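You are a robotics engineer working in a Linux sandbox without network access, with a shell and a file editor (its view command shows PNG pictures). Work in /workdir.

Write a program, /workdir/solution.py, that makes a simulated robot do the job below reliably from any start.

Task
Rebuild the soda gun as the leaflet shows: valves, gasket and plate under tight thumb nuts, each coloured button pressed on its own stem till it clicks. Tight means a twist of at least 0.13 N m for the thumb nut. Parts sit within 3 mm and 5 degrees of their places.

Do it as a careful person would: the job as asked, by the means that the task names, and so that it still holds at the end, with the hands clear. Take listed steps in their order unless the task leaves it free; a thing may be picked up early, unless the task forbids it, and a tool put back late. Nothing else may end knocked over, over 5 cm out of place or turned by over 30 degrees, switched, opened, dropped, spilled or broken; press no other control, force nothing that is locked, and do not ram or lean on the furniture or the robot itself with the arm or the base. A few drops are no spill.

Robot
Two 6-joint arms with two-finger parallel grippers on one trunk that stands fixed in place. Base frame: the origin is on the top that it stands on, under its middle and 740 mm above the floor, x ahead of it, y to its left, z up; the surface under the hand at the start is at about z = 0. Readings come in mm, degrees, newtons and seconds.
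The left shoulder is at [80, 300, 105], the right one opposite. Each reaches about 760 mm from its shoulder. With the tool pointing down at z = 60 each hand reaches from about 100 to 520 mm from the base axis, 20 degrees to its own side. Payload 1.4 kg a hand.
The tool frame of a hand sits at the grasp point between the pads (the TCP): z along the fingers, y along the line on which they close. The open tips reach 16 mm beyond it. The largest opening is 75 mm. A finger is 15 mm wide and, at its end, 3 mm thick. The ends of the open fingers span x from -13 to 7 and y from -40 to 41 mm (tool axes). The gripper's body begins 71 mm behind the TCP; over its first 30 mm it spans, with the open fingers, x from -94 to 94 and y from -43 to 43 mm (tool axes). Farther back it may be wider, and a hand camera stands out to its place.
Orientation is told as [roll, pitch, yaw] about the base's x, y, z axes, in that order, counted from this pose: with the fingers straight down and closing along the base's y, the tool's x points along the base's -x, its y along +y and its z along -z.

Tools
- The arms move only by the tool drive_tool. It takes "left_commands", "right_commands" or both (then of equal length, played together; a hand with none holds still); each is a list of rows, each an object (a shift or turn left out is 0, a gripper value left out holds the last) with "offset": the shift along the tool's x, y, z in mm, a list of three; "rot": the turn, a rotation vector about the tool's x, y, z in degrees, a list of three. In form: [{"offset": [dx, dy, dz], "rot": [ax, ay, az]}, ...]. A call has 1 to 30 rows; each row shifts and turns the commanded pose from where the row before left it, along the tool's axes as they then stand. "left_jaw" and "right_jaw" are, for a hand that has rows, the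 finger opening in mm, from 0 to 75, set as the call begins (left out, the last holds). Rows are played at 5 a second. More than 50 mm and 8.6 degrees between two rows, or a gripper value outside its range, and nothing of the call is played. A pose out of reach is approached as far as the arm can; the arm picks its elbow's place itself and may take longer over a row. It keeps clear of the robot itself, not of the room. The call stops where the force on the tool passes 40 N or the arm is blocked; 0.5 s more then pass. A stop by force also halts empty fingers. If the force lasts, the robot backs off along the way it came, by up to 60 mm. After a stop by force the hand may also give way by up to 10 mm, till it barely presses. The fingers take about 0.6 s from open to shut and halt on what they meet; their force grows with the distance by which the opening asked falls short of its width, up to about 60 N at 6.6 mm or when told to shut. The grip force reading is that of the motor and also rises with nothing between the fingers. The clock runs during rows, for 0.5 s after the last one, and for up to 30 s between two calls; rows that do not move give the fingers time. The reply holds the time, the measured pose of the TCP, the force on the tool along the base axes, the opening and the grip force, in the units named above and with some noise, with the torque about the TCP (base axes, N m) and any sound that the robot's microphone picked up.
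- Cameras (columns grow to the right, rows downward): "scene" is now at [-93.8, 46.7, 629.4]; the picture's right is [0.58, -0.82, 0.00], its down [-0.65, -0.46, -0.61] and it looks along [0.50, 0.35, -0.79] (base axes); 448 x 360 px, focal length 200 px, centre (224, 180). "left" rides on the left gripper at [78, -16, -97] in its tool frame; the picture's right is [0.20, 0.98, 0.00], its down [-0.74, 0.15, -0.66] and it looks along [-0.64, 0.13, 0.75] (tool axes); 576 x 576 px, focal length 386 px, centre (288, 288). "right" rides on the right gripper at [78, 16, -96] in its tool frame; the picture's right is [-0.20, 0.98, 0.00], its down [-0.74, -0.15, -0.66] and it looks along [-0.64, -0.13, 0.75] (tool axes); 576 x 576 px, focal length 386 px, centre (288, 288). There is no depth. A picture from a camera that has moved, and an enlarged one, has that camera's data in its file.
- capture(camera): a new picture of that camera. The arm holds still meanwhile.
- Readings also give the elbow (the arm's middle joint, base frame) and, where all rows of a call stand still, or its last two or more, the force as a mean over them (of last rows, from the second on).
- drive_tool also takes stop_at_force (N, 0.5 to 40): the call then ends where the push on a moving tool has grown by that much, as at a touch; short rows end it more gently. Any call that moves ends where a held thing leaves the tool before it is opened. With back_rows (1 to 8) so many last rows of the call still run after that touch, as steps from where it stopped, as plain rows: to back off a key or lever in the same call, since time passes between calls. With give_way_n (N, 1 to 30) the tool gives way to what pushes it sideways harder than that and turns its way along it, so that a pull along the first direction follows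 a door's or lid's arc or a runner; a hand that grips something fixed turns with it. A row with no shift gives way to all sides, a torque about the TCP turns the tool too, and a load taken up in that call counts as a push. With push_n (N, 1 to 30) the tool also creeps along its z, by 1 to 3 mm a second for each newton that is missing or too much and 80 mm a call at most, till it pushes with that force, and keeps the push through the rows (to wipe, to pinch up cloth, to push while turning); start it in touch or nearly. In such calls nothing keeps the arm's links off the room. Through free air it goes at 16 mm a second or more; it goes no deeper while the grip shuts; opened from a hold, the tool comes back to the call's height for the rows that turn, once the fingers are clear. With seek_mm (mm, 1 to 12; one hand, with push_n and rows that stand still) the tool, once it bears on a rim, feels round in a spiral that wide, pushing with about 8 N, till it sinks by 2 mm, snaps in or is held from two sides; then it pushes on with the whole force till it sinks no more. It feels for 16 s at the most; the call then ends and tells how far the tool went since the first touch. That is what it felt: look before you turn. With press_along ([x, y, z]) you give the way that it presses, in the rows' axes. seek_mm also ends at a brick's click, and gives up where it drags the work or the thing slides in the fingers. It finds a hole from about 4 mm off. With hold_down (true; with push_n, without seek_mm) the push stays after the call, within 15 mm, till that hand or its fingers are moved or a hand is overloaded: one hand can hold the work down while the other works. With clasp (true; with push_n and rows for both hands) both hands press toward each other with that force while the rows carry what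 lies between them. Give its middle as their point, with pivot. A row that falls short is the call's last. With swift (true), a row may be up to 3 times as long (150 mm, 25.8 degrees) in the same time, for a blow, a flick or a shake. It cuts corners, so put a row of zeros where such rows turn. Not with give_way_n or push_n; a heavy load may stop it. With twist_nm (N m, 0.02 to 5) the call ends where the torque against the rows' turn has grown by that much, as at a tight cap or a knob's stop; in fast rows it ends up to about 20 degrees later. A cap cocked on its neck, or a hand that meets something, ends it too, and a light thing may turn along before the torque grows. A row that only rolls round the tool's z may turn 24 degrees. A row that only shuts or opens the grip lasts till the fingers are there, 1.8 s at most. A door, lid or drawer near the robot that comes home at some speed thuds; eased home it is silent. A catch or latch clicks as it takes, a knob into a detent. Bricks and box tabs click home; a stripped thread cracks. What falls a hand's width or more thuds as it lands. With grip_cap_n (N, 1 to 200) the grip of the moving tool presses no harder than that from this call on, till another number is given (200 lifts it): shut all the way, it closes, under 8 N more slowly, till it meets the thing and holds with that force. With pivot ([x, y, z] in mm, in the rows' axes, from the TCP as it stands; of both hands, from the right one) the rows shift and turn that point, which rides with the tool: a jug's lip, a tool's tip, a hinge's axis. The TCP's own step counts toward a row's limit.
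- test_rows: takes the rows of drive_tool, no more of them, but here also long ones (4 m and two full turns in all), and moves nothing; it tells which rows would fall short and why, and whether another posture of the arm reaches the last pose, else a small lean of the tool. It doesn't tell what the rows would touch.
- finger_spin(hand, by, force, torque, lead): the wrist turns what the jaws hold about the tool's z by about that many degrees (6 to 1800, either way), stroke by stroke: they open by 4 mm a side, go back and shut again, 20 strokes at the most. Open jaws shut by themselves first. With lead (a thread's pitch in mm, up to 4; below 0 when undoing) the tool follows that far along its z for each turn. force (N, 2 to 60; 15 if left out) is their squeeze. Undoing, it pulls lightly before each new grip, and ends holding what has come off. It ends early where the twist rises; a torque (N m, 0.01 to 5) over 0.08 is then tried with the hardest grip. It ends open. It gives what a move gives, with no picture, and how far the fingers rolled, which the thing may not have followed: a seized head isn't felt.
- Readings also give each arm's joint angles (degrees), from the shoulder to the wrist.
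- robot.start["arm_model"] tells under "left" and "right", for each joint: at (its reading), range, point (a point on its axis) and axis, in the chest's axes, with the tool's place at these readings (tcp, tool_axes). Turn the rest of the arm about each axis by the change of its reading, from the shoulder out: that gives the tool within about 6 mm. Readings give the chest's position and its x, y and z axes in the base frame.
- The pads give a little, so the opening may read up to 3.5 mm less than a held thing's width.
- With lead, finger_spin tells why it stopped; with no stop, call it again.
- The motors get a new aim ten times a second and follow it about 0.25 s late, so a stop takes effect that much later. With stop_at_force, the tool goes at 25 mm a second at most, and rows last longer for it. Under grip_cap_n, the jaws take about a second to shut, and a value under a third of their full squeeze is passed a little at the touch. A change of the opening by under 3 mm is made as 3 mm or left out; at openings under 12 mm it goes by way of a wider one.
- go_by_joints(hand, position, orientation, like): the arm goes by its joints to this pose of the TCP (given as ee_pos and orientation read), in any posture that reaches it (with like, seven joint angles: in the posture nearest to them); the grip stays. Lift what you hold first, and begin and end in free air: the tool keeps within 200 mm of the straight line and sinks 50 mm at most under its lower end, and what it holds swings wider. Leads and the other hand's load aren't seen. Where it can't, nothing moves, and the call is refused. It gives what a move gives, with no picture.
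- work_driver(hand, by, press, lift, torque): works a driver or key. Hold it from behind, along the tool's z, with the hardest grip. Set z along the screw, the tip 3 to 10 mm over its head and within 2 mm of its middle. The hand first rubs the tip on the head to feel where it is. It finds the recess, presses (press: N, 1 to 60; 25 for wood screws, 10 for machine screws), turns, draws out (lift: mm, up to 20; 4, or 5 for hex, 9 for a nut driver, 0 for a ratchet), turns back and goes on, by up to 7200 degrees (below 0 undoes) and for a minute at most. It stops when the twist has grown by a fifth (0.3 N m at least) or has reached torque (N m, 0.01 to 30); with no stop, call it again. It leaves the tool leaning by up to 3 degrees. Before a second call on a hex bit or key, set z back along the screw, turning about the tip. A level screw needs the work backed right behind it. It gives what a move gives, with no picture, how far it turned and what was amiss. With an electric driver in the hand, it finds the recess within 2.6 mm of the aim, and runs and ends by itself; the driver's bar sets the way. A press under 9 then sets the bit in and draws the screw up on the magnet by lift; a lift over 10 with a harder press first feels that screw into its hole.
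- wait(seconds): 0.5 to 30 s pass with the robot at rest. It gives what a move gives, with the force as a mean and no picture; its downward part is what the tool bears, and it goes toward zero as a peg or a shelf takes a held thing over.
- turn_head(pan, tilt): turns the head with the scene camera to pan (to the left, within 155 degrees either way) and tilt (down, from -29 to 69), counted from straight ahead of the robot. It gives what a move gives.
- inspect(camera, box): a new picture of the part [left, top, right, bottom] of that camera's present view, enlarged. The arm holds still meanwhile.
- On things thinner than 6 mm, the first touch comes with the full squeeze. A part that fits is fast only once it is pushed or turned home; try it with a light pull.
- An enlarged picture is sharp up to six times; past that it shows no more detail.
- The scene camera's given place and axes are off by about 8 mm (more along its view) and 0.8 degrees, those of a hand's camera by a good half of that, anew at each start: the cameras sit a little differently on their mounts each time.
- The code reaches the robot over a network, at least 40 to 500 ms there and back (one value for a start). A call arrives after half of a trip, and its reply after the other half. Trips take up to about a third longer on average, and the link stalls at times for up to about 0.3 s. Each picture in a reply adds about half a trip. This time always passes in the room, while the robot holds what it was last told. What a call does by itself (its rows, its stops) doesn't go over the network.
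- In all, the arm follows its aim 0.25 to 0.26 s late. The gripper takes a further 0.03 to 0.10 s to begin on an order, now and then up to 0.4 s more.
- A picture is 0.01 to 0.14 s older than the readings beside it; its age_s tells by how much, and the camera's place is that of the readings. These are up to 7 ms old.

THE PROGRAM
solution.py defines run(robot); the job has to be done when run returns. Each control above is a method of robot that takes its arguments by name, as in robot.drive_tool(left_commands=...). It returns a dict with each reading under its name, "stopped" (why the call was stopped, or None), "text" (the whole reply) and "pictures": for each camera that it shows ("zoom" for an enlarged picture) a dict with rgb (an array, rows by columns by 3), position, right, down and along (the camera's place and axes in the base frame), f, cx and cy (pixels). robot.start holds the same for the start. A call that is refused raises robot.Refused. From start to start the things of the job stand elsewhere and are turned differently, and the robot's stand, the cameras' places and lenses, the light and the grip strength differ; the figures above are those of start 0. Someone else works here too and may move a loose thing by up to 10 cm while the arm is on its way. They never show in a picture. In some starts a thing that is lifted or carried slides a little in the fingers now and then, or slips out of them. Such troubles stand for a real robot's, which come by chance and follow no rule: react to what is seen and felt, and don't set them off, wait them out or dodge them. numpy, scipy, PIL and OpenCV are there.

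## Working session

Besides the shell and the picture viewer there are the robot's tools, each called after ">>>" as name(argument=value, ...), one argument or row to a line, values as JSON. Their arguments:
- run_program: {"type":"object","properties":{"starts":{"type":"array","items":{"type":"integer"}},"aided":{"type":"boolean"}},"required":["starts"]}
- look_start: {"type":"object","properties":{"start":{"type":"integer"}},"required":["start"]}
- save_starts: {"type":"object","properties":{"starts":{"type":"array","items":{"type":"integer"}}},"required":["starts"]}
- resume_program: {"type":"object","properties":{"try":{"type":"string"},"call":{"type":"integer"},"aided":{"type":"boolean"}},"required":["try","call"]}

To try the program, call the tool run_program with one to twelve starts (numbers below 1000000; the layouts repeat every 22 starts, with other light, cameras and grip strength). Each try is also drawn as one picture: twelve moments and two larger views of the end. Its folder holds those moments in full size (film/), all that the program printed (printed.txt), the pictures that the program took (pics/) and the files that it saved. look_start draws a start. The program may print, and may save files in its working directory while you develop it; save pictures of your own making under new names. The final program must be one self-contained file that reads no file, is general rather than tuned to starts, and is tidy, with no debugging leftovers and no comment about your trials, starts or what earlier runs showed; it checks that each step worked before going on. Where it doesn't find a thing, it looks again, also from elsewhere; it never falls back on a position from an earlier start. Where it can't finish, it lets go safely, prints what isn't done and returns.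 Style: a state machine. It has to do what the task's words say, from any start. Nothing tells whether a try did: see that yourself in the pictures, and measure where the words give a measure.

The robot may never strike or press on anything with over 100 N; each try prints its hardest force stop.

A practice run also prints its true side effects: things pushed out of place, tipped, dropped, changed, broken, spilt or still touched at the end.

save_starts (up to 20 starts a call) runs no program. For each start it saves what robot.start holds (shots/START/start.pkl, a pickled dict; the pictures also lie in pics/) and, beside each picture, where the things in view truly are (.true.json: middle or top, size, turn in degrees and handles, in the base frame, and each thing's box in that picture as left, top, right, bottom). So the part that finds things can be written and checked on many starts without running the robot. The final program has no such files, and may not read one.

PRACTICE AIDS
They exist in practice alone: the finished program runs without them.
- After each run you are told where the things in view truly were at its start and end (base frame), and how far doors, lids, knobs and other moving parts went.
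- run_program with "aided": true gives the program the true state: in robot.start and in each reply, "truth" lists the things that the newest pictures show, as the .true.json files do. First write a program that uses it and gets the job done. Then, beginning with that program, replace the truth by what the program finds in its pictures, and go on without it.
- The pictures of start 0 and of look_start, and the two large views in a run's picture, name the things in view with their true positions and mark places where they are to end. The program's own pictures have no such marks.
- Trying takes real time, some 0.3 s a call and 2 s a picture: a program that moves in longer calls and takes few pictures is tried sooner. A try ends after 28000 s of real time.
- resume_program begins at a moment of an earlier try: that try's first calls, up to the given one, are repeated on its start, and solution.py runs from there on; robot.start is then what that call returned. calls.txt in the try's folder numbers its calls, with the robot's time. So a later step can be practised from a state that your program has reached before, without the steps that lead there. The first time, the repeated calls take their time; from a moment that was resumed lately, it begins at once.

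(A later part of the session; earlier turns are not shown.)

View /workdir/out/leaf.png

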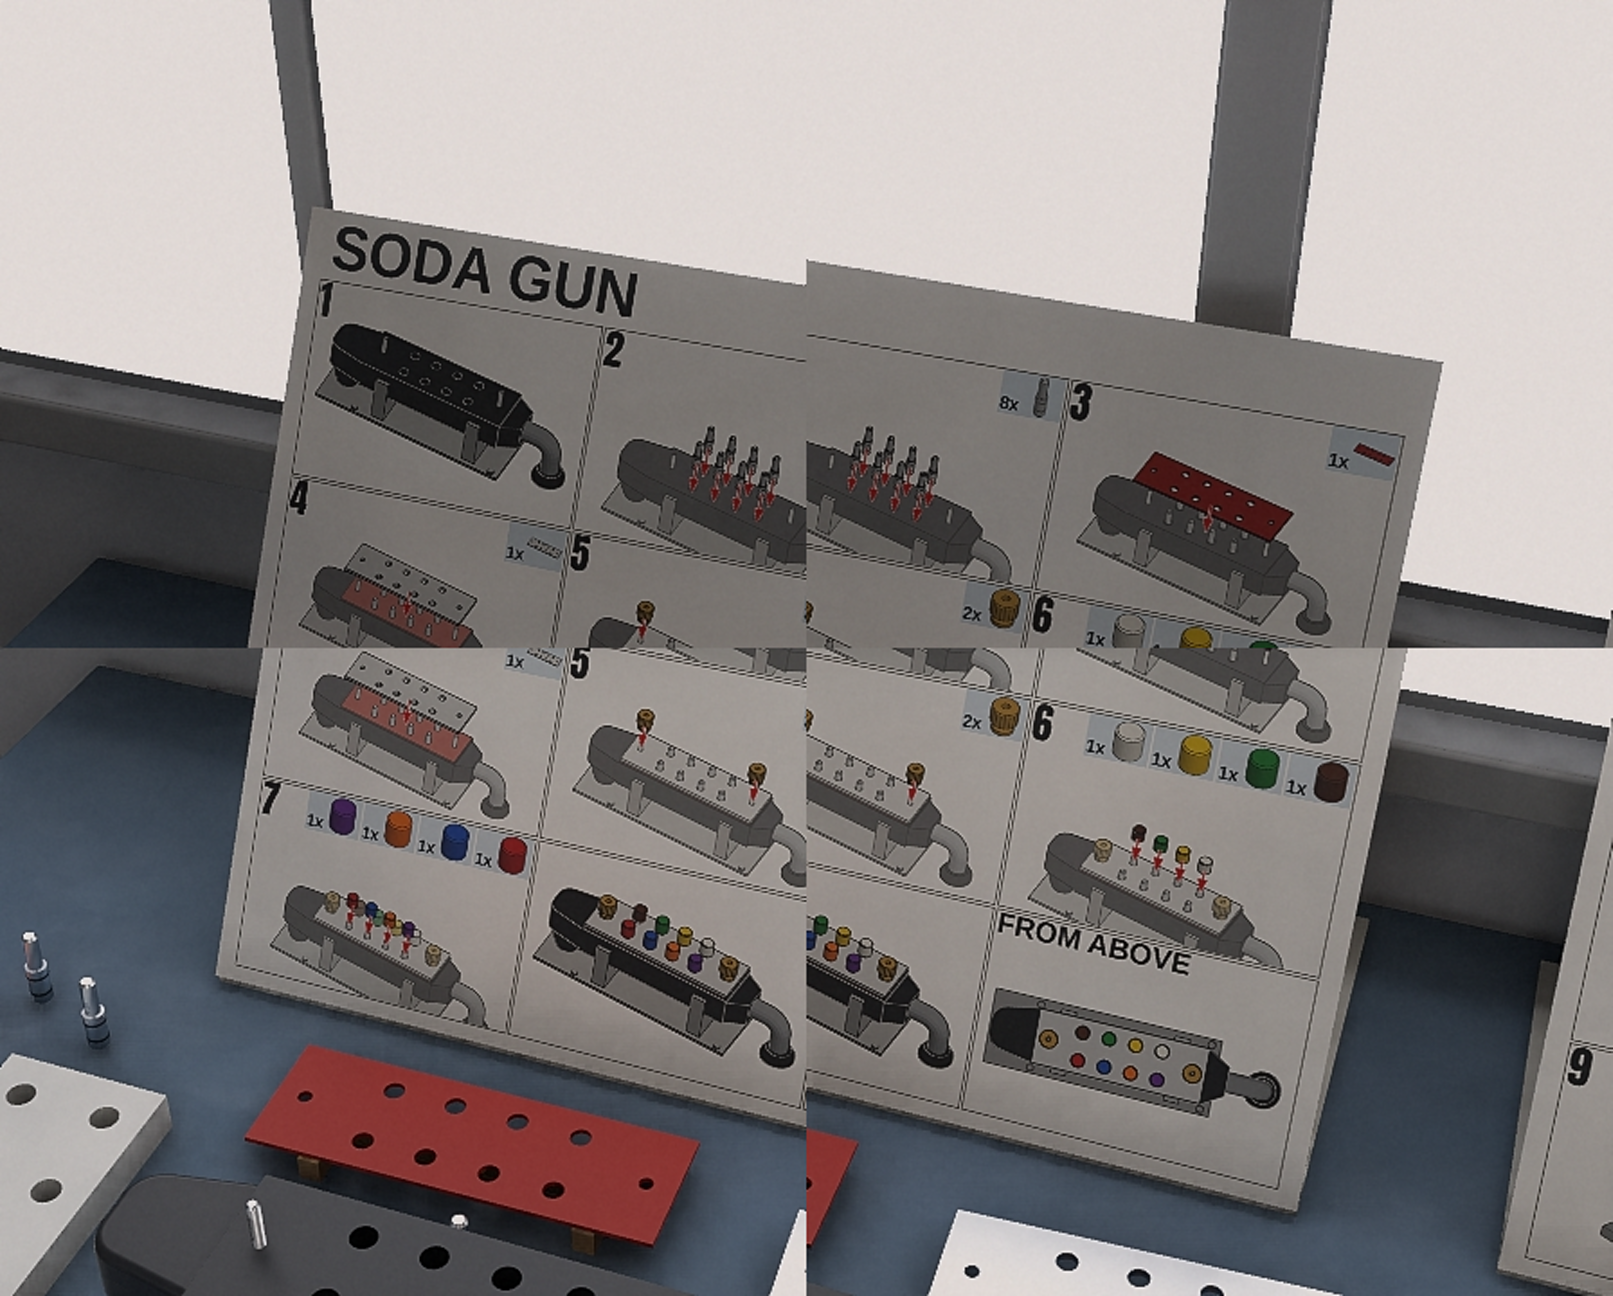

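```bash
cd /workdir; ls; ls src dev runs shots; wc -l src/*.py dev/*.py; cat src/a_geometry.py src/b_arm.py
```

```text
dev
out
pics
runs
shots
solution.py
src
start0
dev:
ba1.py
ba2.py
build.sh
cal1.py
cal2.py
data.py
e1.py
e2.py
e3.py
e4.py
fing.py
harness.py
head.py
head2.py
kin.py
lib.py
mont.py
sheet.py
t1.py
t10.py
t11.py
t12.py
t2.py
t3.py
t4.py
t5.py
t6.py
t7.py
t8.py
t9.py
x1.py
x2.py
x3.py

runs:
002_start1
003_start0
004_start0
005_start0
006_start0
007_start2
007_start4
007_start8
008_start0
009_start0
009_start1
009_start17
009_start2
009_start4
009_start5
009_start6
009_start8
010_start0
011_start0

shots:
0
1
10
11
12
13
14
15
16
17
18
19
2
3
4
5
6
7
8
9

src:
a_geometry.py
b_arm.py
c_view.py
d_parts.py
e_bench.py
   91 src/a_geometry.py
  236 src/b_arm.py
  232 src/c_view.py
  157 src/d_parts.py
   79 src/e_bench.py
   44 dev/ba1.py
   48 dev/ba2.py
   81 dev/cal1.py
   24 dev/cal2.py
   29 dev/data.py
   31 dev/e1.py
   20 dev/e2.py
   36 dev/e3.py
   20 dev/e4.py
   31 dev/fing.py
   34 dev/harness.py
   35 dev/head.py
   76 dev/head2.py
   40 dev/kin.py
    5 dev/lib.py
   15 dev/mont.py
    9 dev/sheet.py
   13 dev/t1.py
   27 dev/t10.py
   10 dev/t11.py
   28 dev/t12.py
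   22 dev/t2.py
   21 dev/t3.py
   10 dev/t4.py
   27 dev/t5.py
   11 dev/t6.py
    8 dev/t7.py
    5 dev/t8.py
    3 dev/t9.py
   11 dev/x1.py
   30 dev/x2.py
   28 dev/x3.py
 1627 total
"""Rebuilds the soda gun with the left arm: valves, gasket, plate, thumb nuts and buttons.

Lengths are in mm, angles in degrees and poses are 4 x 4 matrices. The arm's readings are some
millimetres and degrees off, so the program first calibrates arm and hand camera on the holes of
the gun, the gasket and the plate. All places are then told in that calibrated frame, in which
the table is the plane z = 0.
"""
import itertools
from dataclasses import dataclass, field

import cv2
import numpy as np
from scipy import ndimage
from scipy.optimize import least_squares
from scipy.spatial.transform import Rotation

# ---------------------------------------------------------------------------------- geometry

UP = np.array([0.0, 0.0, 1.0])
FINGERS_DOWN = np.diag([-1.0, 1.0, -1.0])


def turn(vector):
    """The rotation matrix of a rotation vector."""
    return cv2.Rodrigues(np.radians(np.array(vector, float)))[0]


def turn_of(rotation):
    """The rotation vector of a rotation matrix."""
    return Rotation.from_matrix(rotation).as_rotvec(degrees=True)


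def frame(rotation=None, origin=(0, 0, 0)):
    pose = np.eye(4)
    pose[:3, 3] = origin
    if rotation is not None:
        pose[:3, :3] = rotation
    return pose


def flat_frame(x, y, yaw, z=0.0):
    return frame(turn(UP * yaw), (x, y, z))


def inverse(pose):
    return frame(pose[:3, :3].T, -pose[:3, :3].T @ pose[:3, 3])


def carried(pose, points):
    """Points of the pose's frame, told in the frame that the pose is told in."""
    return np.asarray(points, float) @ pose[:3, :3].T + pose[:3, 3]


def shifted(pose, offset):
    return frame(pose[:3, :3], pose[:3, 3] + offset)


def turned(pose, vector, pivot):
    rotation = turn(vector)
    return frame(rotation @ pose[:3, :3], pivot + rotation @ (pose[:3, 3] - pivot))


def tool_pose(point, yaw, pitch=0.0):
    """A pose of the tool. A negative pitch swings the fingers away from the camera's side."""
    return frame(turn(UP * yaw) @ turn([0, pitch, 0]) @ FINGERS_DOWN, point)


def bearing(vector):
    return np.degrees(np.arctan2(vector[1], vector[0]))


def heading(angle):
    return np.array([np.cos(np.radians(angle)), np.sin(np.radians(angle)), 0.0])


def wrapped(angle, period=360):
    return (angle + period / 2) % period - period / 2


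def length(vectors):
    return np.linalg.norm(vectors, axis=-1)


def unit(vectors):
    return vectors / (length(vectors)[..., None] + 1e-12)


class Trouble(Exception):
    """A step has not worked."""


# --------------------------------------------------------------------------------------- arm

class Arm:
    """The left arm's kinematics, and the errors that lie between its readings and the truth."""

    JOINTS = [0, 1, 3, 4, 5, 6]
    PLAY_WIDTH = 0.12
    # Each group of errors: what to expect, and how far off that may be.
    ERRORS = {
        "mount shift": ([0, 0, 0], [4, 4, 5]),
        "mount turn": ([0, 0, 0], [0.5, 0.5, 0.5]),
        "offset": ([0, 0, 0, 0, 0, 0], [0.01, 0.6, 0.6, 3, 2, 2]),
        "sag": ([0, 0.11, 0.24, 0.17, 0.47, 0], [0.01, 0.08, 0.1, 0.1, 0.2, 0.01]),
        "play": ([0.12, 0, 0, 0, 0.05, 0.03], [0.05, 0.02, 0.02, 0.02, 0.04, 0.04]),
        "base tilt": ([0, 0], [0.5, 0.8]),
        "base height": ([0], [10]),
    }

    def __init__(self, start):
        model = start["arm_model"]["left"]
        chest = frame(np.array(start["chest axes"]).T, start["chest position"])
        self.home = np.array(model["at"])[self.JOINTS]
        self.limits = np.array(model["range"], float)[self.JOINTS]
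        self.points = carried(chest, model["point"])[self.JOINTS]
        self.axes = unit(np.array(model["axis"])[self.JOINTS] @ chest[:3, :3].T)
        self.tool = chest @ frame(turn(turn_of(np.array(model["tool_axes"]).T)), model["tcp"])
        self.foot = self.points[0] * [1, 1, 0]
        self.given_mount = inverse(read_pose(start)) @ camera_pose(start["pictures"]["left"])
        self.expected, self.spread = (
            np.concatenate([group[k] for group in self.ERRORS.values()]) for k in (0, 1))
        self.set_errors(self.expected)

    def set_errors(self, values):
        self.values = np.array(values, float)
        ends = np.cumsum([len(group[0]) for group in self.ERRORS.values()])
        self.error = error = dict(zip(self.ERRORS, np.split(self.values, ends[:-1])))
        self.mount = shifted(turned(self.given_mount, error["mount turn"], self.given_mount[:3, 3]),
                             error["mount shift"])
        self.base = shifted(turned(frame(), [*error["base tilt"], 0], self.foot),
                            UP * error["base height"])

    def chain(self, joints):
        """The tool's pose, and a point and the axis of each joint."""
        pose, points, axes = frame(), [], []
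        for point, axis, angle in zip(self.points, self.axes, joints - self.home):
            points.append(carried(pose, point))
            axes.append(pose[:3, :3] @ axis)
            rotation = turn(axis * angle)
            pose = pose @ frame(rotation, point - rotation @ point)
        return pose @ self.tool, np.array(points), np.array(axes)

    def pose(self, joints):
        return self.chain(joints)[0]

    def azimuth(self, point):
        return bearing(point - self.foot)

    def solve(self, pose):
        """The joint angles that give the pose, or None if it is too far away."""
        azimuth = self.azimuth(carried(pose, [-44, 0, -131]))
        spin = wrapped(bearing(pose[:3, 1]) - 90 - azimuth)
        joints = np.array([-azimuth, 26, 90, 60, 90, spin])
        for _ in range(25):
            now, points, axes = self.chain(joints)
            miss = np.r_[pose[:3, 3] - now[:3, 3], turn_of(pose[:3, :3] @ now[:3, :3].T)]
            if np.abs(miss).max() < 2e-3:
                return joints
            slope = np.vstack([np.radians(np.cross(axes, now[:3, 3] - points).T), axes.T])
            step = np.linalg.solve(slope.T @ slope + 1e-3 * np.eye(6), slope.T @ miss)
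            joints = joints + step * min(1, 25 / np.abs(step).max())
        return None

    def bend(self, joints, slack):
        """By how much the links stand off the motors' readings."""
        tool, points, axes = self.chain(joints)
        hand = carried(tool, [0, 0, -110])
        weights = [hand, 0.45 * points[2] + 0.25 * points[3] + 0.3 * hand,
                   (points[3] + hand) / 2, hand, hand, points[5]]
        levers = np.sum(np.cross(weights - points, -UP) * axes, axis=1) / 100
        return self.error["offset"] + self.error["sag"] * levers - self.error["play"] * slack

    def true_pose(self, joints, slack):
        return self.base @ self.pose(joints + self.bend(joints, slack))

    def joints_for(self, pose, slack=0.0, margin=2.0):
        """The readings at which the tool truly has that pose, or None if it is out of reach."""
        links = self.solve(inverse(self.base) @ pose)
        if links is None:
            return None
        joints = links - self.bend(links - self.error["offset"], slack)
        inside = (joints > self.limits[:, 0] + margin) & (joints < self.limits[:, 1] - margin)
        return joints if inside.all() and joints[2] > 12 else None

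    def within_reach(self, pose):
        """The pose, with the fingers swung outward as far as the reach demands."""
        across = np.cross(heading(self.azimuth(pose[:3, 3])), UP)
        for lean in range(0, 60, 3):
            leaning = turned(pose, across * lean, pose[:3, 3])
            if self.joints_for(leaning) is not None:
                return leaning
        raise Trouble("a place is out of reach")


def read_pose(reply):
    rotation = Rotation.from_euler("xyz", reply["left_orientation"], degrees=True).as_matrix()
    return frame(rotation @ FINGERS_DOWN, reply["left_ee_pos"])


def camera_pose(picture):
    axes = np.array([picture["right"], picture["down"], picture["along"]]).T
    return frame(turn(turn_of(axes)), picture["position"])


class Hand:
    """Moves the left hand to true poses and takes its camera's pictures."""

    ROW_SHIFT, ROW_TURN, ROWS = 45.0, 8.0, 30
    TRAVEL_HEIGHT = 145.0

    def __init__(self, robot):
        self.robot = robot
        self.arm = Arm(robot.start)
        self.reply = robot.start
        self.joints = self.arm.solve(read_pose(robot.start))
        self.command = self.joints
        self.slack = np.zeros(6)

    @property
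    def pose(self):
        return self.arm.true_pose(self.joints, self.slack)

    @property
    def opening(self):
        return self.reply["left_opening"]

    def update(self, reading):
        joints = self.arm.solve(reading)
        self.slack = np.clip(self.slack + (joints - self.joints) / Arm.PLAY_WIDTH, -1, 1)
        self.joints = joints

    def note(self, reply, command=None):
        """Takes in a reply. Without a command, the robot is taken to aim where it stands."""
        self.reply = reply
        self.update(read_pose(reply))
        self.command = self.joints if command is None else command
        return reply

    def rows(self, path):
        """The rows that lead through these joint angles, each with the angles that it ends at."""
        rows, start = [], self.command
        for goal in path:
            for count in itertools.count(1):
                stages = np.linspace(start, goal, count + 1)
                poses = [self.arm.pose(joints) for joints in stages]
                steps = [inverse(a) @ b for a, b in zip(poses, poses[1:])]
                leg = [{"offset": s[:3, 3].tolist(), "rot": turn_of(s[:3, :3]).tolist()}
                       for s in steps]
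                if all(length(row["offset"]) < self.ROW_SHIFT and length(row["rot"]) < self.ROW_TURN
                       for row in leg):
                    break
            rows += zip(leg, stages[1:])
            start = goal
        return rows

    def play(self, path, **options):
        """Drives through these joint angles. Tells whether it got to the end."""
        rows = self.rows(path)
        for first in range(0, len(rows), self.ROWS):
            batch = rows[first:first + self.ROWS]
            reply = self.robot.drive_tool(left_commands=[row for row, _ in batch], **options)
            cut = bool(reply["stopped"]) or "out of reach" in reply["text"]
            self.note(reply, None if cut or "push_n" in options else batch[-1][1])
            if cut:
                return False
        return True

    def joints_for(self, pose):
        joints = self.arm.joints_for(pose, self.slack, margin=0.3)
        if joints is None:
            raise Trouble("a place is out of reach")
        return joints

    def straight(self, start, goal, step):
        """The joint angles along a straight line."""
        shift = goal[:3, 3] - start[:3, 3]
        swing = turn_of(goal[:3, :3] @ start[:3, :3].T)
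        count = int(max(1, np.ceil(length(shift) / step), np.ceil(length(swing) / 7)))
        return [self.joints_for(shifted(turned(start, swing * part, start[:3, 3]), shift * part))
                for part in np.arange(1, count + 1) / count]

    def climb(self, pose, height):
        """The joint angles on the way straight up from a pose to that height."""
        rise = max(height - pose[2, 3], 0)
        heights = np.linspace(0, rise, int(np.ceil(rise / 30)) + 1)
        return [self.joints_for(self.arm.within_reach(shifted(pose, UP * h))) for h in heights]

    def route(self, goal, height=TRAVEL_HEIGHT):
        """The joint angles on the way up, across and down to the goal."""
        up, down = self.climb(self.pose, height), self.climb(goal, height)[::-1]
        count = int(np.ceil(np.abs(up[-1] - down[0]).max() / 6))
        across = [self.climb(self.arm.true_pose(joints, self.slack), height)[-1]
                  for joints in np.linspace(up[-1], down[0], count + 1)[1:-1]]
        return up[1:] + across + down[:-1] + [self.joints_for(goal)]

    def travel(self, goal, height=TRAVEL_HEIGHT, **options):
        path = self.route(goal, height)
        if not self.play(path + path[-1:], **options):
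            raise Trouble("the arm was held up on its way")

    def move(self, goal, step=20.0, rest=1, **options):
        """Goes straight to the goal. Tells whether it got there without a stop."""
        path = self.straight(self.pose, goal, step)
        return self.play(path + path[-1:] * rest, **options)

    def jaw(self, opening, rest=3, **options):
        self.play([self.command] * rest, left_jaw=opening, **options)
        return self.opening

    def look(self, point=None, width=None):
        """A picture; given a point, an enlarged one of that many mm around it."""
        if point is None:
            picture = self.robot.capture(camera="left")["pictures"]["left"]
        else:
            whole = self.robot.start["pictures"]["left"]
            size = whole["rgb"].shape[1::-1]
            seen = carried(inverse(self.pose @ self.arm.mount), point)
            half = np.clip(whole["f"] * width / 2 / max(seen[2], 1), min(size) / 12, min(size) / 2)
            middle = seen[:2] / max(seen[2], 1) * whole["f"] + [whole["cx"], whole["cy"]]
            middle = np.clip(middle, half, np.subtract(size, half))
            corner = np.floor(middle - half).astype(int).tolist()
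            box = corner + [value + int(2 * half) for value in corner]
            picture = self.robot.inspect(camera="left", box=box)["pictures"]["zoom"]
        self.update(camera_pose(picture) @ inverse(self.arm.given_mount))
        return View(picture, self.arm, self.joints, self.slack, self.opening)
```

```bash
cd /workdir; cat src/c_view.py
```

```text
# ---------------------------------------------------------------------------------- pictures

class View:
    """A picture of the hand camera, with the place that it was truly taken from."""

    def __init__(self, picture, arm, joints, slack, opening):
        self.rgb = np.asarray(picture["rgb"], np.uint8)
        self.focal = picture["f"]
        self.centre = np.array([picture["cx"], picture["cy"]]) - 0.5
        self.joints, self.slack, self.opening = joints, slack, opening
        self.place(arm)

    def place(self, arm):
        self.tool = arm.true_pose(self.joints, self.slack)
        self.camera = self.tool @ arm.mount
        self.eye = self.camera[:3, 3]

    def pixels(self, points):
        seen = (np.asarray(points, float) - self.eye) @ self.camera[:3, :3]
        return seen[..., :2] / np.maximum(seen[..., 2:], 1) * self.focal + self.centre

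    def sights(self, pixels):
        """The directions, in the camera's axes, in which these pixels look."""
        flat = (np.asarray(pixels, float) - self.centre) / self.focal
        return np.concatenate([flat, np.ones_like(flat[..., :1])], axis=-1)

    def on_level(self, pixels, height):
        rays = self.sights(pixels) @ self.camera[:3, :3].T
        return self.eye + rays * (height - self.eye[2]) / np.minimum(rays[..., 2:], -1e-3)

    def scale(self, point):
        """Pixels per mm at that point."""
        return self.focal / np.maximum((point - self.eye) @ self.camera[:3, 2], 1)

    def inside(self, pixels, margin=2):
        size = np.array(self.rgb.shape[1::-1])
        return np.all((pixels >= margin) & (pixels <= size - 1 - margin), axis=-1)


def sample(image, pixels):
    """The picture's values at these places between its pixels."""
    pixels = np.asarray(pixels, np.float32)
    flat = pixels.reshape(-1, 2)
    padded = np.pad(flat, ((0, -len(flat) % 1024), (0, 0))).reshape(-1, 1024, 2)
    values = cv2.remap(np.asarray(image, np.float32), padded, None, cv2.INTER_LINEAR,
                       borderMode=cv2.BORDER_REPLICATE)
    return values.reshape(-1, *image.shape[2:])[:len(flat)].reshape(
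        pixels.shape[:-1] + image.shape[2:])


def peak_places(profiles, steps):
    """Where each row has its peak, between the steps."""
    k = np.clip(profiles.argmax(axis=1), 1, len(steps) - 2)
    before, at, after = (profiles[np.arange(len(k)), k + d] for d in (-1, 0, 1))
    between = np.clip(0.5 * (before - after) / np.minimum(before - 2 * at + after, -1e-9), -1, 1)
    return steps[k] + between * (steps[1] - steps[0])


def ellipse_of(points):
    """The best ellipse's middle, half axes and directions, and how far the points stray from it."""
    middle, size, angle = cv2.fitEllipse(points.astype(np.float32))
    half, axes = np.maximum(np.array(size) / 2, 0.1), turn(UP * angle)[:2, :2]
    stray = (length((points - middle) @ axes / half) - 1).std() * half.min()
    return np.array(middle), half, axes, stray


def circle_of(points):
    """The middle and radius of the best circle through points of one level."""
    flat = points[:, :2] - points[0, :2]
    fit = np.linalg.lstsq(np.c_[2 * flat, np.ones(len(flat))], (flat ** 2).sum(1), rcond=None)[0]
    return points[0] + [fit[0], fit[1], 0], length(flat - fit[:2]).mean()


def hole_rims(view, widest=45):
    """The rims of all round, dark holes, as pixels."""
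    red = view.rgb[..., 0].astype(np.float32)
    smooth = cv2.GaussianBlur(red, (0, 0), 0.8)
    around = cv2.morphologyEx(smooth, cv2.MORPH_CLOSE, np.ones((widest, widest), np.uint8))
    ring = np.array([heading(angle)[:2] for angle in np.arange(32) * 360 / 32])
    steps = np.arange(-2.5, 3.6, 0.25)
    rims = []
    for share in (0.3, 0.55, 0.75):
        dark = cv2.morphologyEx((smooth < share * around).astype(np.uint8), cv2.MORPH_OPEN,
                                np.ones((2, 2), np.uint8))
        for outline in cv2.findContours(dark, cv2.RETR_LIST, cv2.CHAIN_APPROX_NONE)[0]:
            points = outline[:, 0].astype(float)
            if not (14 < len(points) < 4.5 * widest and view.inside(points).all()):
                continue
            middle, half, axes, stray = ellipse_of(points)
            if not (stray < 0.5 + half.min() / 100 and half.min() > 2
                    and half.max() < 2.6 * half.min()):
                continue
            points, normals = middle + (ring * half) @ axes.T, unit((ring / half) @ axes.T)
            profiles = sample(red, points[:, None] + normals[:, None] * steps[:, None])
            slopes = ndimage.gaussian_filter1d(profiles, 2, axis=1, order=1, mode="nearest")
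            points = points + normals * peak_places(slopes, steps)[:, None]
            middle, half, _, stray = ellipse_of(points)
            if stray < 0.3 + half.min() / 100 and all(length(middle - rim.mean(0)) > 4 for rim in rims):
                rims.append(points)
    return rims


def hole_grid(across, along):
    return np.array([[x * across, y * along, 0] for x in (0.5, -0.5) for y in (1.5, 0.5, -0.5, -1.5)])


BORES = hole_grid(30, 28)
STUDS = np.array([[0, 76, 0], [0, -76, 0]], float)


@dataclass(eq=False)
class Panel:
    """A thing that is known by two rows of four holes in its top. Its own y runs along the rows."""
    name: str
    holes: np.ndarray
    radius: float
    size: tuple
    top: float
    steadiness: float
    pose: np.ndarray = None

    def circles(self, view, rims):
        """The middles and radii of those rims that can be holes of this thing."""
        middles, radii = [], []
        for rim in rims:
            points = view.on_level(rim, self.top)
            middle, radius = circle_of(points)
            red, green, _ = np.median(sample(view.rgb, view.pixels(1.6 * points - 0.6 * middle)), axis=0)
            if 0.55 < radius / self.radius < 1.4 and (red > 1.6 * green) == (self.name == "gasket"):
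                middles.append(middle)
                radii.append(radius)
        return np.array(middles).reshape(-1, 3), np.array(radii)

    def discover(self, view, rims):
        """Pairs of a hole and where it is seen, if all eight are; the view may be uncalibrated."""
        middles, radii = self.circles(view, rims)
        along, across = length(self.holes[1] - self.holes[2]), length(self.holes[2] - self.holes[6])
        gaps = length(middles[:, None] - middles)
        for a, b in np.argwhere(np.abs(gaps / along - 1) < 0.2):
            for c in np.flatnonzero(np.abs(gaps[a] / across - 1) < 0.2):
                ahead, aside = middles[b] - middles[a], middles[c] - middles[a]
                if np.cross(unit(ahead), unit(aside))[2] < 0.96:
                    continue
                grid = [middles[a] + i * ahead + j * aside for j in (0, 1) for i in (2, 1, 0, -1)]
                misses = length(np.array(grid)[:, None] - middles)
                found = misses.argmin(axis=1)
                scale = np.sqrt(gaps[a, b] * gaps[a, c] / along / across)
                if (misses.min(axis=1).max() < 3 and abs(np.log(scale)) < 0.17
                        and abs(np.log(np.median(radii[found]) / self.radius / scale)) < 0.15):
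                    if self.pose is not None and ahead @ self.pose[:3, 1] < 0:
                        found = found[::-1]
                    return list(zip(self.holes, middles[found]))
        return []

    def recognise(self, view, rims, within=3.0):
        """Pairs of a hole and where it is seen, for the holes that are about where they were."""
        middles, _ = self.circles(view, rims)
        gaps = length(middles[:, None] - carried(self.pose, self.holes))
        return [(self.holes[gap.argmin()], middle)
                for middle, gap in zip(middles, gaps) if gap.min() < within]

    def sighting(self, view, pairs):
        holes, middles = (np.array(points) for points in zip(*pairs))
        return view, self, holes, view.sights(view.pixels(middles))


def pose_from(pairs):
    """The flat pose that brings the first points of the pairs onto the second ones."""
    own, seen = (np.array(points) for points in zip(*pairs))
    a, b = own - own.mean(0), seen - seen.mean(0)
    rotation = turn(UP * bearing([np.sum(a * b), np.cross(a, b)[:, 2].sum()]))
    return frame(rotation, seen.mean(0) - rotation @ own.mean(0))


def blueness(rgb):
    return (rgb[..., 2] - rgb[..., 0]) / (rgb[..., 2] + rgb[..., 0] + 10)


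def fingertip(view, side):
    """The pixel of a fingertip that stands out against the bare table, or None."""
    rgb = cv2.GaussianBlur(view.rgb.astype(np.float32), (0, 0), 1.0)
    expected = carried(view.tool, fingertip_place(side, view.opening))
    ahead = unit(view.pixels(expected + view.tool[:3, 2]) - view.pixels(expected))
    level = cv2.threshold(rgb[..., 2].astype(np.uint8), 0, 1, cv2.THRESH_OTSU)[0]
    labels, _ = ndimage.label(rgb[..., 2] < level)
    if not labels[-1].any():
        return None
    finger = labels == np.bincount(labels[-1][labels[-1] > 0]).argmax()
    points = np.argwhere(finger)[:, ::-1].astype(float)
    depth = ((points @ ahead).max() - points @ ahead) / view.scale(expected)
    tip = points[depth < 0.4].mean(0)
    width = np.ptp(points[depth < 3] @ [ahead[1], -ahead[0]]) / view.scale(expected)
    beyond = tip + 2 * view.scale(expected) * (ahead @ [turn(UP * a)[:2, :2] for a in (-80, 0, 80)])
    on_table = np.all(blueness(sample(rgb, beyond)) > blueness(np.median(rgb[finger], axis=0)) + 0.05)
    return tip if on_table and 2.5 < width < 7 and view.inside(tip, 20) else None


def fingertip_place(side, opening):
    return np.array([4.55, side * (opening / 2 + 1.8) - 0.25, 15.9])


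def calibrate(arm, panels, sightings, tips):
    """Fits the arm's errors and the panels' poses to the holes and fingertips that were seen.

    A sighting is (view, panel, holes, sights); a tip is (place on the hand, sight).
    """
    def apply(values):
        arm.set_errors(values[:len(arm.expected)])
        for panel, flat in zip(panels, values[len(arm.expected):].reshape(-1, 3)):
            panel.pose = flat_frame(*flat, panel.top)

    def misses(values):
        apply(values)
        result = []
        for view in {sighting[0]: None for sighting in sightings}:
            view.place(arm)
        for view, panel, holes, sights in sightings:
            seen = carried(inverse(view.camera) @ panel.pose, holes)
            miss = seen[:, :2] - sights[:, :2] * seen[:, 2:]
            result += [(miss - miss.mean(0)).ravel() / panel.steadiness, miss.mean(0) / 0.25]
        for place, sight in tips:
            seen = carried(inverse(arm.mount), place)
            result.append((seen[:2] - sight[:2] * seen[2]) / 0.1)
        result = np.concatenate(result)
        return np.r_[result / (1 + (result / 3) ** 2) ** 0.25, (arm.values - arm.expected) / arm.spread]

    start = np.r_[arm.values, np.ravel([[*p.pose[:2, 3], bearing(p.pose[:3, 0])] for p in panels])]
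    fit = least_squares(misses, start, x_scale="jac", max_nfev=25, ftol=1e-4)
    misses(fit.x)
    return fit
```

```bash
cd /workdir; cat src/d_parts.py src/e_bench.py
```

```text
# ------------------------------------------------------------------------------- round parts

@dataclass(eq=False)
class Shape:
    """A round part: its outline as (radius, height) from the foot up, and the edges that show."""
    name: str
    outline: list
    circles: list
    sides: list

    @property
    def height(self):
        return self.outline[-1][1]

    @property
    def radius(self):
        return max(radius for radius, _ in self.outline)

    def contains(self, points):
        radii, heights = np.transpose(self.outline)
        return length(points[..., :2]) < np.interp(points[..., 2], heights, radii, 0, 0) - 0.12

    def edges(self, pose, eye, spacing):
        """Points of the edges that are seen from the eye, and the edges' directions there."""
        eye = carried(inverse(pose), eye)
        points, directions = [], []
        for radius, height in self.circles:
            around = np.linspace(0, 2 * np.pi, int(2 * np.pi * radius / spacing) + 4, endpoint=False)
            cos, sin = np.cos(around), np.sin(around)
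            points.append(np.c_[radius * cos, radius * sin, np.full(len(around), height)])
            directions.append(np.c_[-sin, cos, 0 * sin])
        for (radius, low, high), side in itertools.product(self.sides, (-1, 1)):
            grazing = np.degrees(np.arccos(radius / max(length(eye[:2]), radius)))
            heights = np.arange(low, high, spacing / max(length(unit(eye)[:2]), 0.1))
            points.append(radius * heading(bearing(eye) + side * grazing) + heights[:, None] * UP)
            directions.append(np.tile(UP, (len(heights), 1)))
        points, directions = np.concatenate(points), np.concatenate(directions)
        steps = np.array([0.5, 1, 2, 3, 4.5, 6, 8, 11, 14, 18, 23])
        seen = ~self.contains(points[:, None] + unit(eye - points)[:, None] * steps[:, None]).any(1)
        return carried(pose, points[seen]), directions[seen] @ pose[:3, :3].T


SPOOL = Shape("valve", [(3.8, 0), (4.8, 1.2), (4.8, 19), (3.5, 19.01), (3.5, 35.6), (2.3, 37)],
              [(4.8, 1.1), (4.95, 4.9), (4.85, 6.35), (4.95, 13.9), (4.85, 15.35), (4.8, 19.05),
               (3.5, 19.2), (3.5, 35.6), (2.3, 37)], [(4.8, 1.2, 19), (3.5, 19, 35.6)])
BUTTON = Shape("button", [(7.5, 0), (7.5, 13), (6.5, 14)],
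               [(7.5, 0), (7.5, 13), (6.5, 14)], [(7.5, 0, 13)])
NUT = Shape("thumb nut", [(8, 0), (8, 3), (7, 5), (7, 7), (10, 8), (10, 19), (9, 20)],
            [(8, 0), (8, 3), (9, 20), (2.8, 20)], [(10.1, 8, 19)])

# The finger's outline, from its tip up: z, the x of its two edges, and its thickness.
FINGER = [(14.5, -5, 5.5, 3), (9, -10, 7, 4), (-2, -19, 7.5, 6), (-13, -30, 7.5, 7.5),
          (-32, -46, 8, 14), (-44, -64, 9, 18), (-55, -94, 10, 21), (-71, -94, 10, 21)]
# Rack, wrist and camera, each from one corner to the other, in the tool's frame.
HAND_BLOCKS = [((-94, -45, -101), (13, 45, -71)), ((-82, -38, -240), (-6, 38, -101)),
               ((58, -42, -135), (112, 12, -108)), ((72, -40, -108), (96, 10, -83))]


def hand_pieces(opening):
    """The corners of the hand's convex pieces, in the tool's frame."""
    pieces = [np.array(list(itertools.product(*zip(low, high))), float) for low, high in HAND_BLOCKS]
    for side, ends in itertools.product((-1, 1), zip(FINGER, FINGER[1:])):
        pieces.append(np.array([[x, side * (opening / 2 + y), z] for z, far, near, thickness in ends
                                for x in (far, near) for y in (0, thickness)]))
    return pieces


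def paint(view, pieces, margin):
    """The pixels that convex pieces cover, with a margin in mm."""
    mask = np.zeros(view.rgb.shape[:2], np.uint8)
    for corners in pieces:
        ends = np.array(list(itertools.combinations(corners, 2)))
        points = np.linspace(ends[:, 0], ends[:, 1], 12).reshape(-1, 3)
        points = points[(points - view.eye) @ view.camera[:3, 2] > 15]
        if len(points) > 2:
            hull = cv2.convexHull(np.clip(view.pixels(points), -2e4, 2e4).astype(np.int32))
            cv2.fillConvexPoly(mask, hull, 1)
            cv2.polylines(mask, [hull], True, 1, int(2 * margin * view.scale(points).min()) + 1)
    return mask > 0


class Edges:
    """Finds and fits round parts by the edges in a picture, wherever the hand doesn't cover it."""

    def __init__(self, view, covered=None):
        self.view = view
        hand = [carried(view.tool, piece) for piece in hand_pieces(view.opening)[4:]]
        hand.append(carried(view.tool, hand_pieces(0)[0]))
        self.free = ~paint(view, hand, 0.7 if view.focal > 800 else 1.5)
        if covered is not None:
            self.free &= ~covered
        self.tones = cv2.GaussianBlur(np.sqrt(view.rgb.astype(np.float32) + 4), (0, 0),
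                                      0.7 + view.focal / 3000)
        across, down = (cv2.Sobel(self.tones, -1, *order) / 8 for order in ((1, 0), (0, 1)))
        xx, yy, xy = (across ** 2).sum(2), (down ** 2).sum(2), (across * down).sum(2)
        self.grain = 2.5 * np.sqrt(np.median(xx + yy)) + 0.01
        self.field = np.dstack([xx - yy, 2 * xy]) * (self.free / (xx + yy + self.grain ** 2))[..., None]

    def outline(self, shape, pose):
        """Points of a part's edges, their pixels and the edges' normals in the picture."""
        spacing = max(0.6, 1.3 / self.view.scale(pose[:3, 3]))
        points, directions = shape.edges(pose, self.view.eye, spacing)
        pixels = self.view.pixels(points)
        return points, pixels, unit(self.view.pixels(points + 0.01 * directions) - pixels)[:, ::-1] * [1, -1]

    def search(self, shape, pose, reach):
        """Slides a part over its level by up to that many mm. Gives the best pose and its score."""
        view = self.view
        _, pixels, normals = self.outline(shape, pose)
        middle = carried(pose, UP * shape.height / 2)
        stride = max(1, int(view.scale(middle) / 4))
        steps = np.arange(-int(reach * view.scale(middle) / stride), 1)
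        steps = np.r_[steps, -steps[-2::-1]] * stride
        shifts = np.stack(np.meshgrid(steps, steps), axis=-1).reshape(-1, 2)
        places = np.rint(pixels).astype(int) + shifts[:, None]
        inside = view.inside(places)
        columns, rows = np.moveaxis(places * inside[..., None], -1, 0)
        doubled = np.c_[normals[:, 0] ** 2 - normals[:, 1] ** 2, 2 * normals.prod(axis=1)]
        agreement = (self.field[rows, columns] * doubled).sum(2) * inside
        seen = (self.free[rows, columns] & inside).sum(1)
        scores = agreement.sum(1) / np.maximum(seen, 0.7 * len(pixels))
        shift = view.on_level(view.pixels(middle) + shifts[scores.argmax()], middle[2]) - middle
        return shifted(pose, shift), scores.max()

    def fit(self, shape, pose, spread, axes=None):
        """Refines a part's pose. The spread tells how far it may shift and turn along the axes."""
        view, axes = self.view, np.eye(3) if axes is None else axes
        middle = carried(pose, UP * shape.height / 2)
        scale, change = view.scale(middle), np.zeros(6)

        def moved(by):
            return shifted(turned(pose, axes @ by[3:], middle), axes @ by[:3])

        for reach in (0.7, 0.5, 0.35, 0.25, 0.25):
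            points, pixels, normals = self.outline(shape, moved(change))
            steps = np.linspace(-1, 1, 21) * max(reach * scale, 2)
            places = pixels[:, None] + normals[:, None] * steps[:, None]
            ahead, behind = (sample(self.tones, places + k * normals[:, None]) for k in (0.5, -0.5))
            slopes = length(ahead - behind)
            nearness = np.exp(-0.5 * (steps / steps[-1]) ** 2 * (reach > 0.3))
            offsets = peak_places(slopes * nearness, steps)
            strength = slopes.max(1) ** 2 / (slopes.max(1) ** 2 + (2 * self.grain) ** 2)
            usable = view.inside(pixels) & (sample(self.free, places).min(1) > 0.99)
            weights = usable * strength * (np.abs(offsets) < 0.9 * steps[-1])
            own = carried(inverse(moved(change)), points)
            slope = np.transpose([((view.pixels(carried(moved(change + 0.01 * step), own)) - pixels)
                                   * normals).sum(1) / 0.01 for step in np.eye(6)])
            step, tolerance = np.zeros(6), max(0.07 * scale, 0.35)
            for width in (4, 2, 1):
                trust = weights / (1 + ((offsets - slope @ step) / tolerance / width) ** 2)
                trust /= (2 * tolerance) ** 2
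                step = np.linalg.solve(slope.T @ (slope * trust[:, None]) + np.diag(1 / np.square(spread)),
                                       slope.T @ (trust * offsets) - change / np.square(spread))
            change += step
        return moved(change), self.search(shape, moved(change), 0)[1]


# ------------------------------------------------------------------------------------- bench

# Places to look over the table from: azimuth and radius from the arm's foot, height, and the
# hand's turn and pitch.
LOOKOUTS = [(0, 290, 145, 0, 0), (-25, 290, 135, 0, 0), (-55, 280, 135, 0, 0),
            (-55, 150, 135, 0, 0), (0, 150, 135, 0, 0), (55, 150, 135, 0, 0),
            (58, 280, 135, 0, 0), (28, 290, 135, 0, 0), (38, 410, 135, 0, -10),
            (14, 400, 135, 0, -10), (-10, 400, 135, 0, -10), (-34, 410, 135, 0, -10),
            (-8, 370, 135, 90, 0), (5, 370, 135, -90, 0)]


class Bench:
    """What stands on the table, as far as the hand camera has seen it."""

    def __init__(self, hand):
        self.hand, self.arm = hand, hand.arm
        cover = np.r_[BORES, STUDS]
        self.gun = Panel("gun", BORES, 5.3, (60, 180), 66.0, 0.06)
        self.gasket = Panel("gasket", cover, 4.0, (57, 178), 14.5, 0.15)
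        self.plate = Panel("plate", cover, 4.0, (57, 178), 16.0, 0.15)
        self.holder = Panel("holder", hole_grid(40, 42), 5.8, (75, 165), 18.0, 0.15)
        self.panels = [self.gun, self.gasket, self.plate, self.holder]

    def lookout(self, azimuth, radius, height, spin, pitch):
        point = self.arm.foot + heading(azimuth) * radius + UP * height
        return self.arm.within_reach(tool_pose(point, azimuth + spin, pitch))

    def facing(self, point, yaw, pitch):
        """A pose from which the point is seen a little beyond the fingertips."""
        pose = tool_pose(point, yaw, pitch)
        return self.arm.within_reach(shifted(pose, -pose[:3, :3] @ [22, -5, 66]))

    def calibrate(self):
        """Looks over the table and calibrates the arm. Returns the pictures."""
        hand, shots, sightings, tips = self.hand, [], [], {-1: [], 1: []}

        def look_from(pose):
            wanted = [side for side in tips if len(tips[side]) < 2]
            hand.travel(pose, height=130, left_jaw=75 if wanted else 4)
            view = hand.look()
            rims = hole_rims(view)
            shots.append((view, rims))
            for panel in self.panels:
                pairs = panel.discover(view, rims)
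                if pairs:
                    panel.pose = pose_from(pairs)
                    sightings.append(panel.sighting(view, pairs))
            for side in wanted:
                place = fingertip_place(side, hand.opening)
                behind = view.pixels(carried(view.tool, place + [-4, 0, -4] * np.array([-2, 0, -2])))
                if blueness(sample(view.rgb, behind)) > 0.08:
                    zoom = hand.look(carried(hand.pose, place), 40)
                    pixel = fingertip(zoom, side)
                    if pixel is not None:
                        tips[side].append((place, zoom.sights(pixel)))

        for place in LOOKOUTS:
            look_from(self.lookout(*place))
        if self.gun.pose is None:
            raise Trouble("the gun is not to be seen")
        middle = self.gun.pose[:3, 3]
        for spin, pitch in ((-100, 0), (-55, 12), (0, -28), (0, 0), (55, 12), (100, -10)):
            look_from(self.facing(middle, self.arm.azimuth(middle) + spin, pitch))
        known = [panel for panel in self.panels if panel.pose is not None]
        calibrate(self.arm, known, sightings, tips[-1] + tips[1])
        sightings = []
        for view, rims in shots:
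            view.place(self.arm)
            for panel in known:
                pairs = panel.recognise(view, rims)
                if len(pairs) >= 3:
                    sightings.append(panel.sighting(view, pairs))
        self.fit = calibrate(self.arm, known, sightings, tips[-1] + tips[1])
        self.tips, self.sightings = tips, sightings
        for view, _ in shots:
            view.place(self.arm)
        return [view for view, _ in shots]
```

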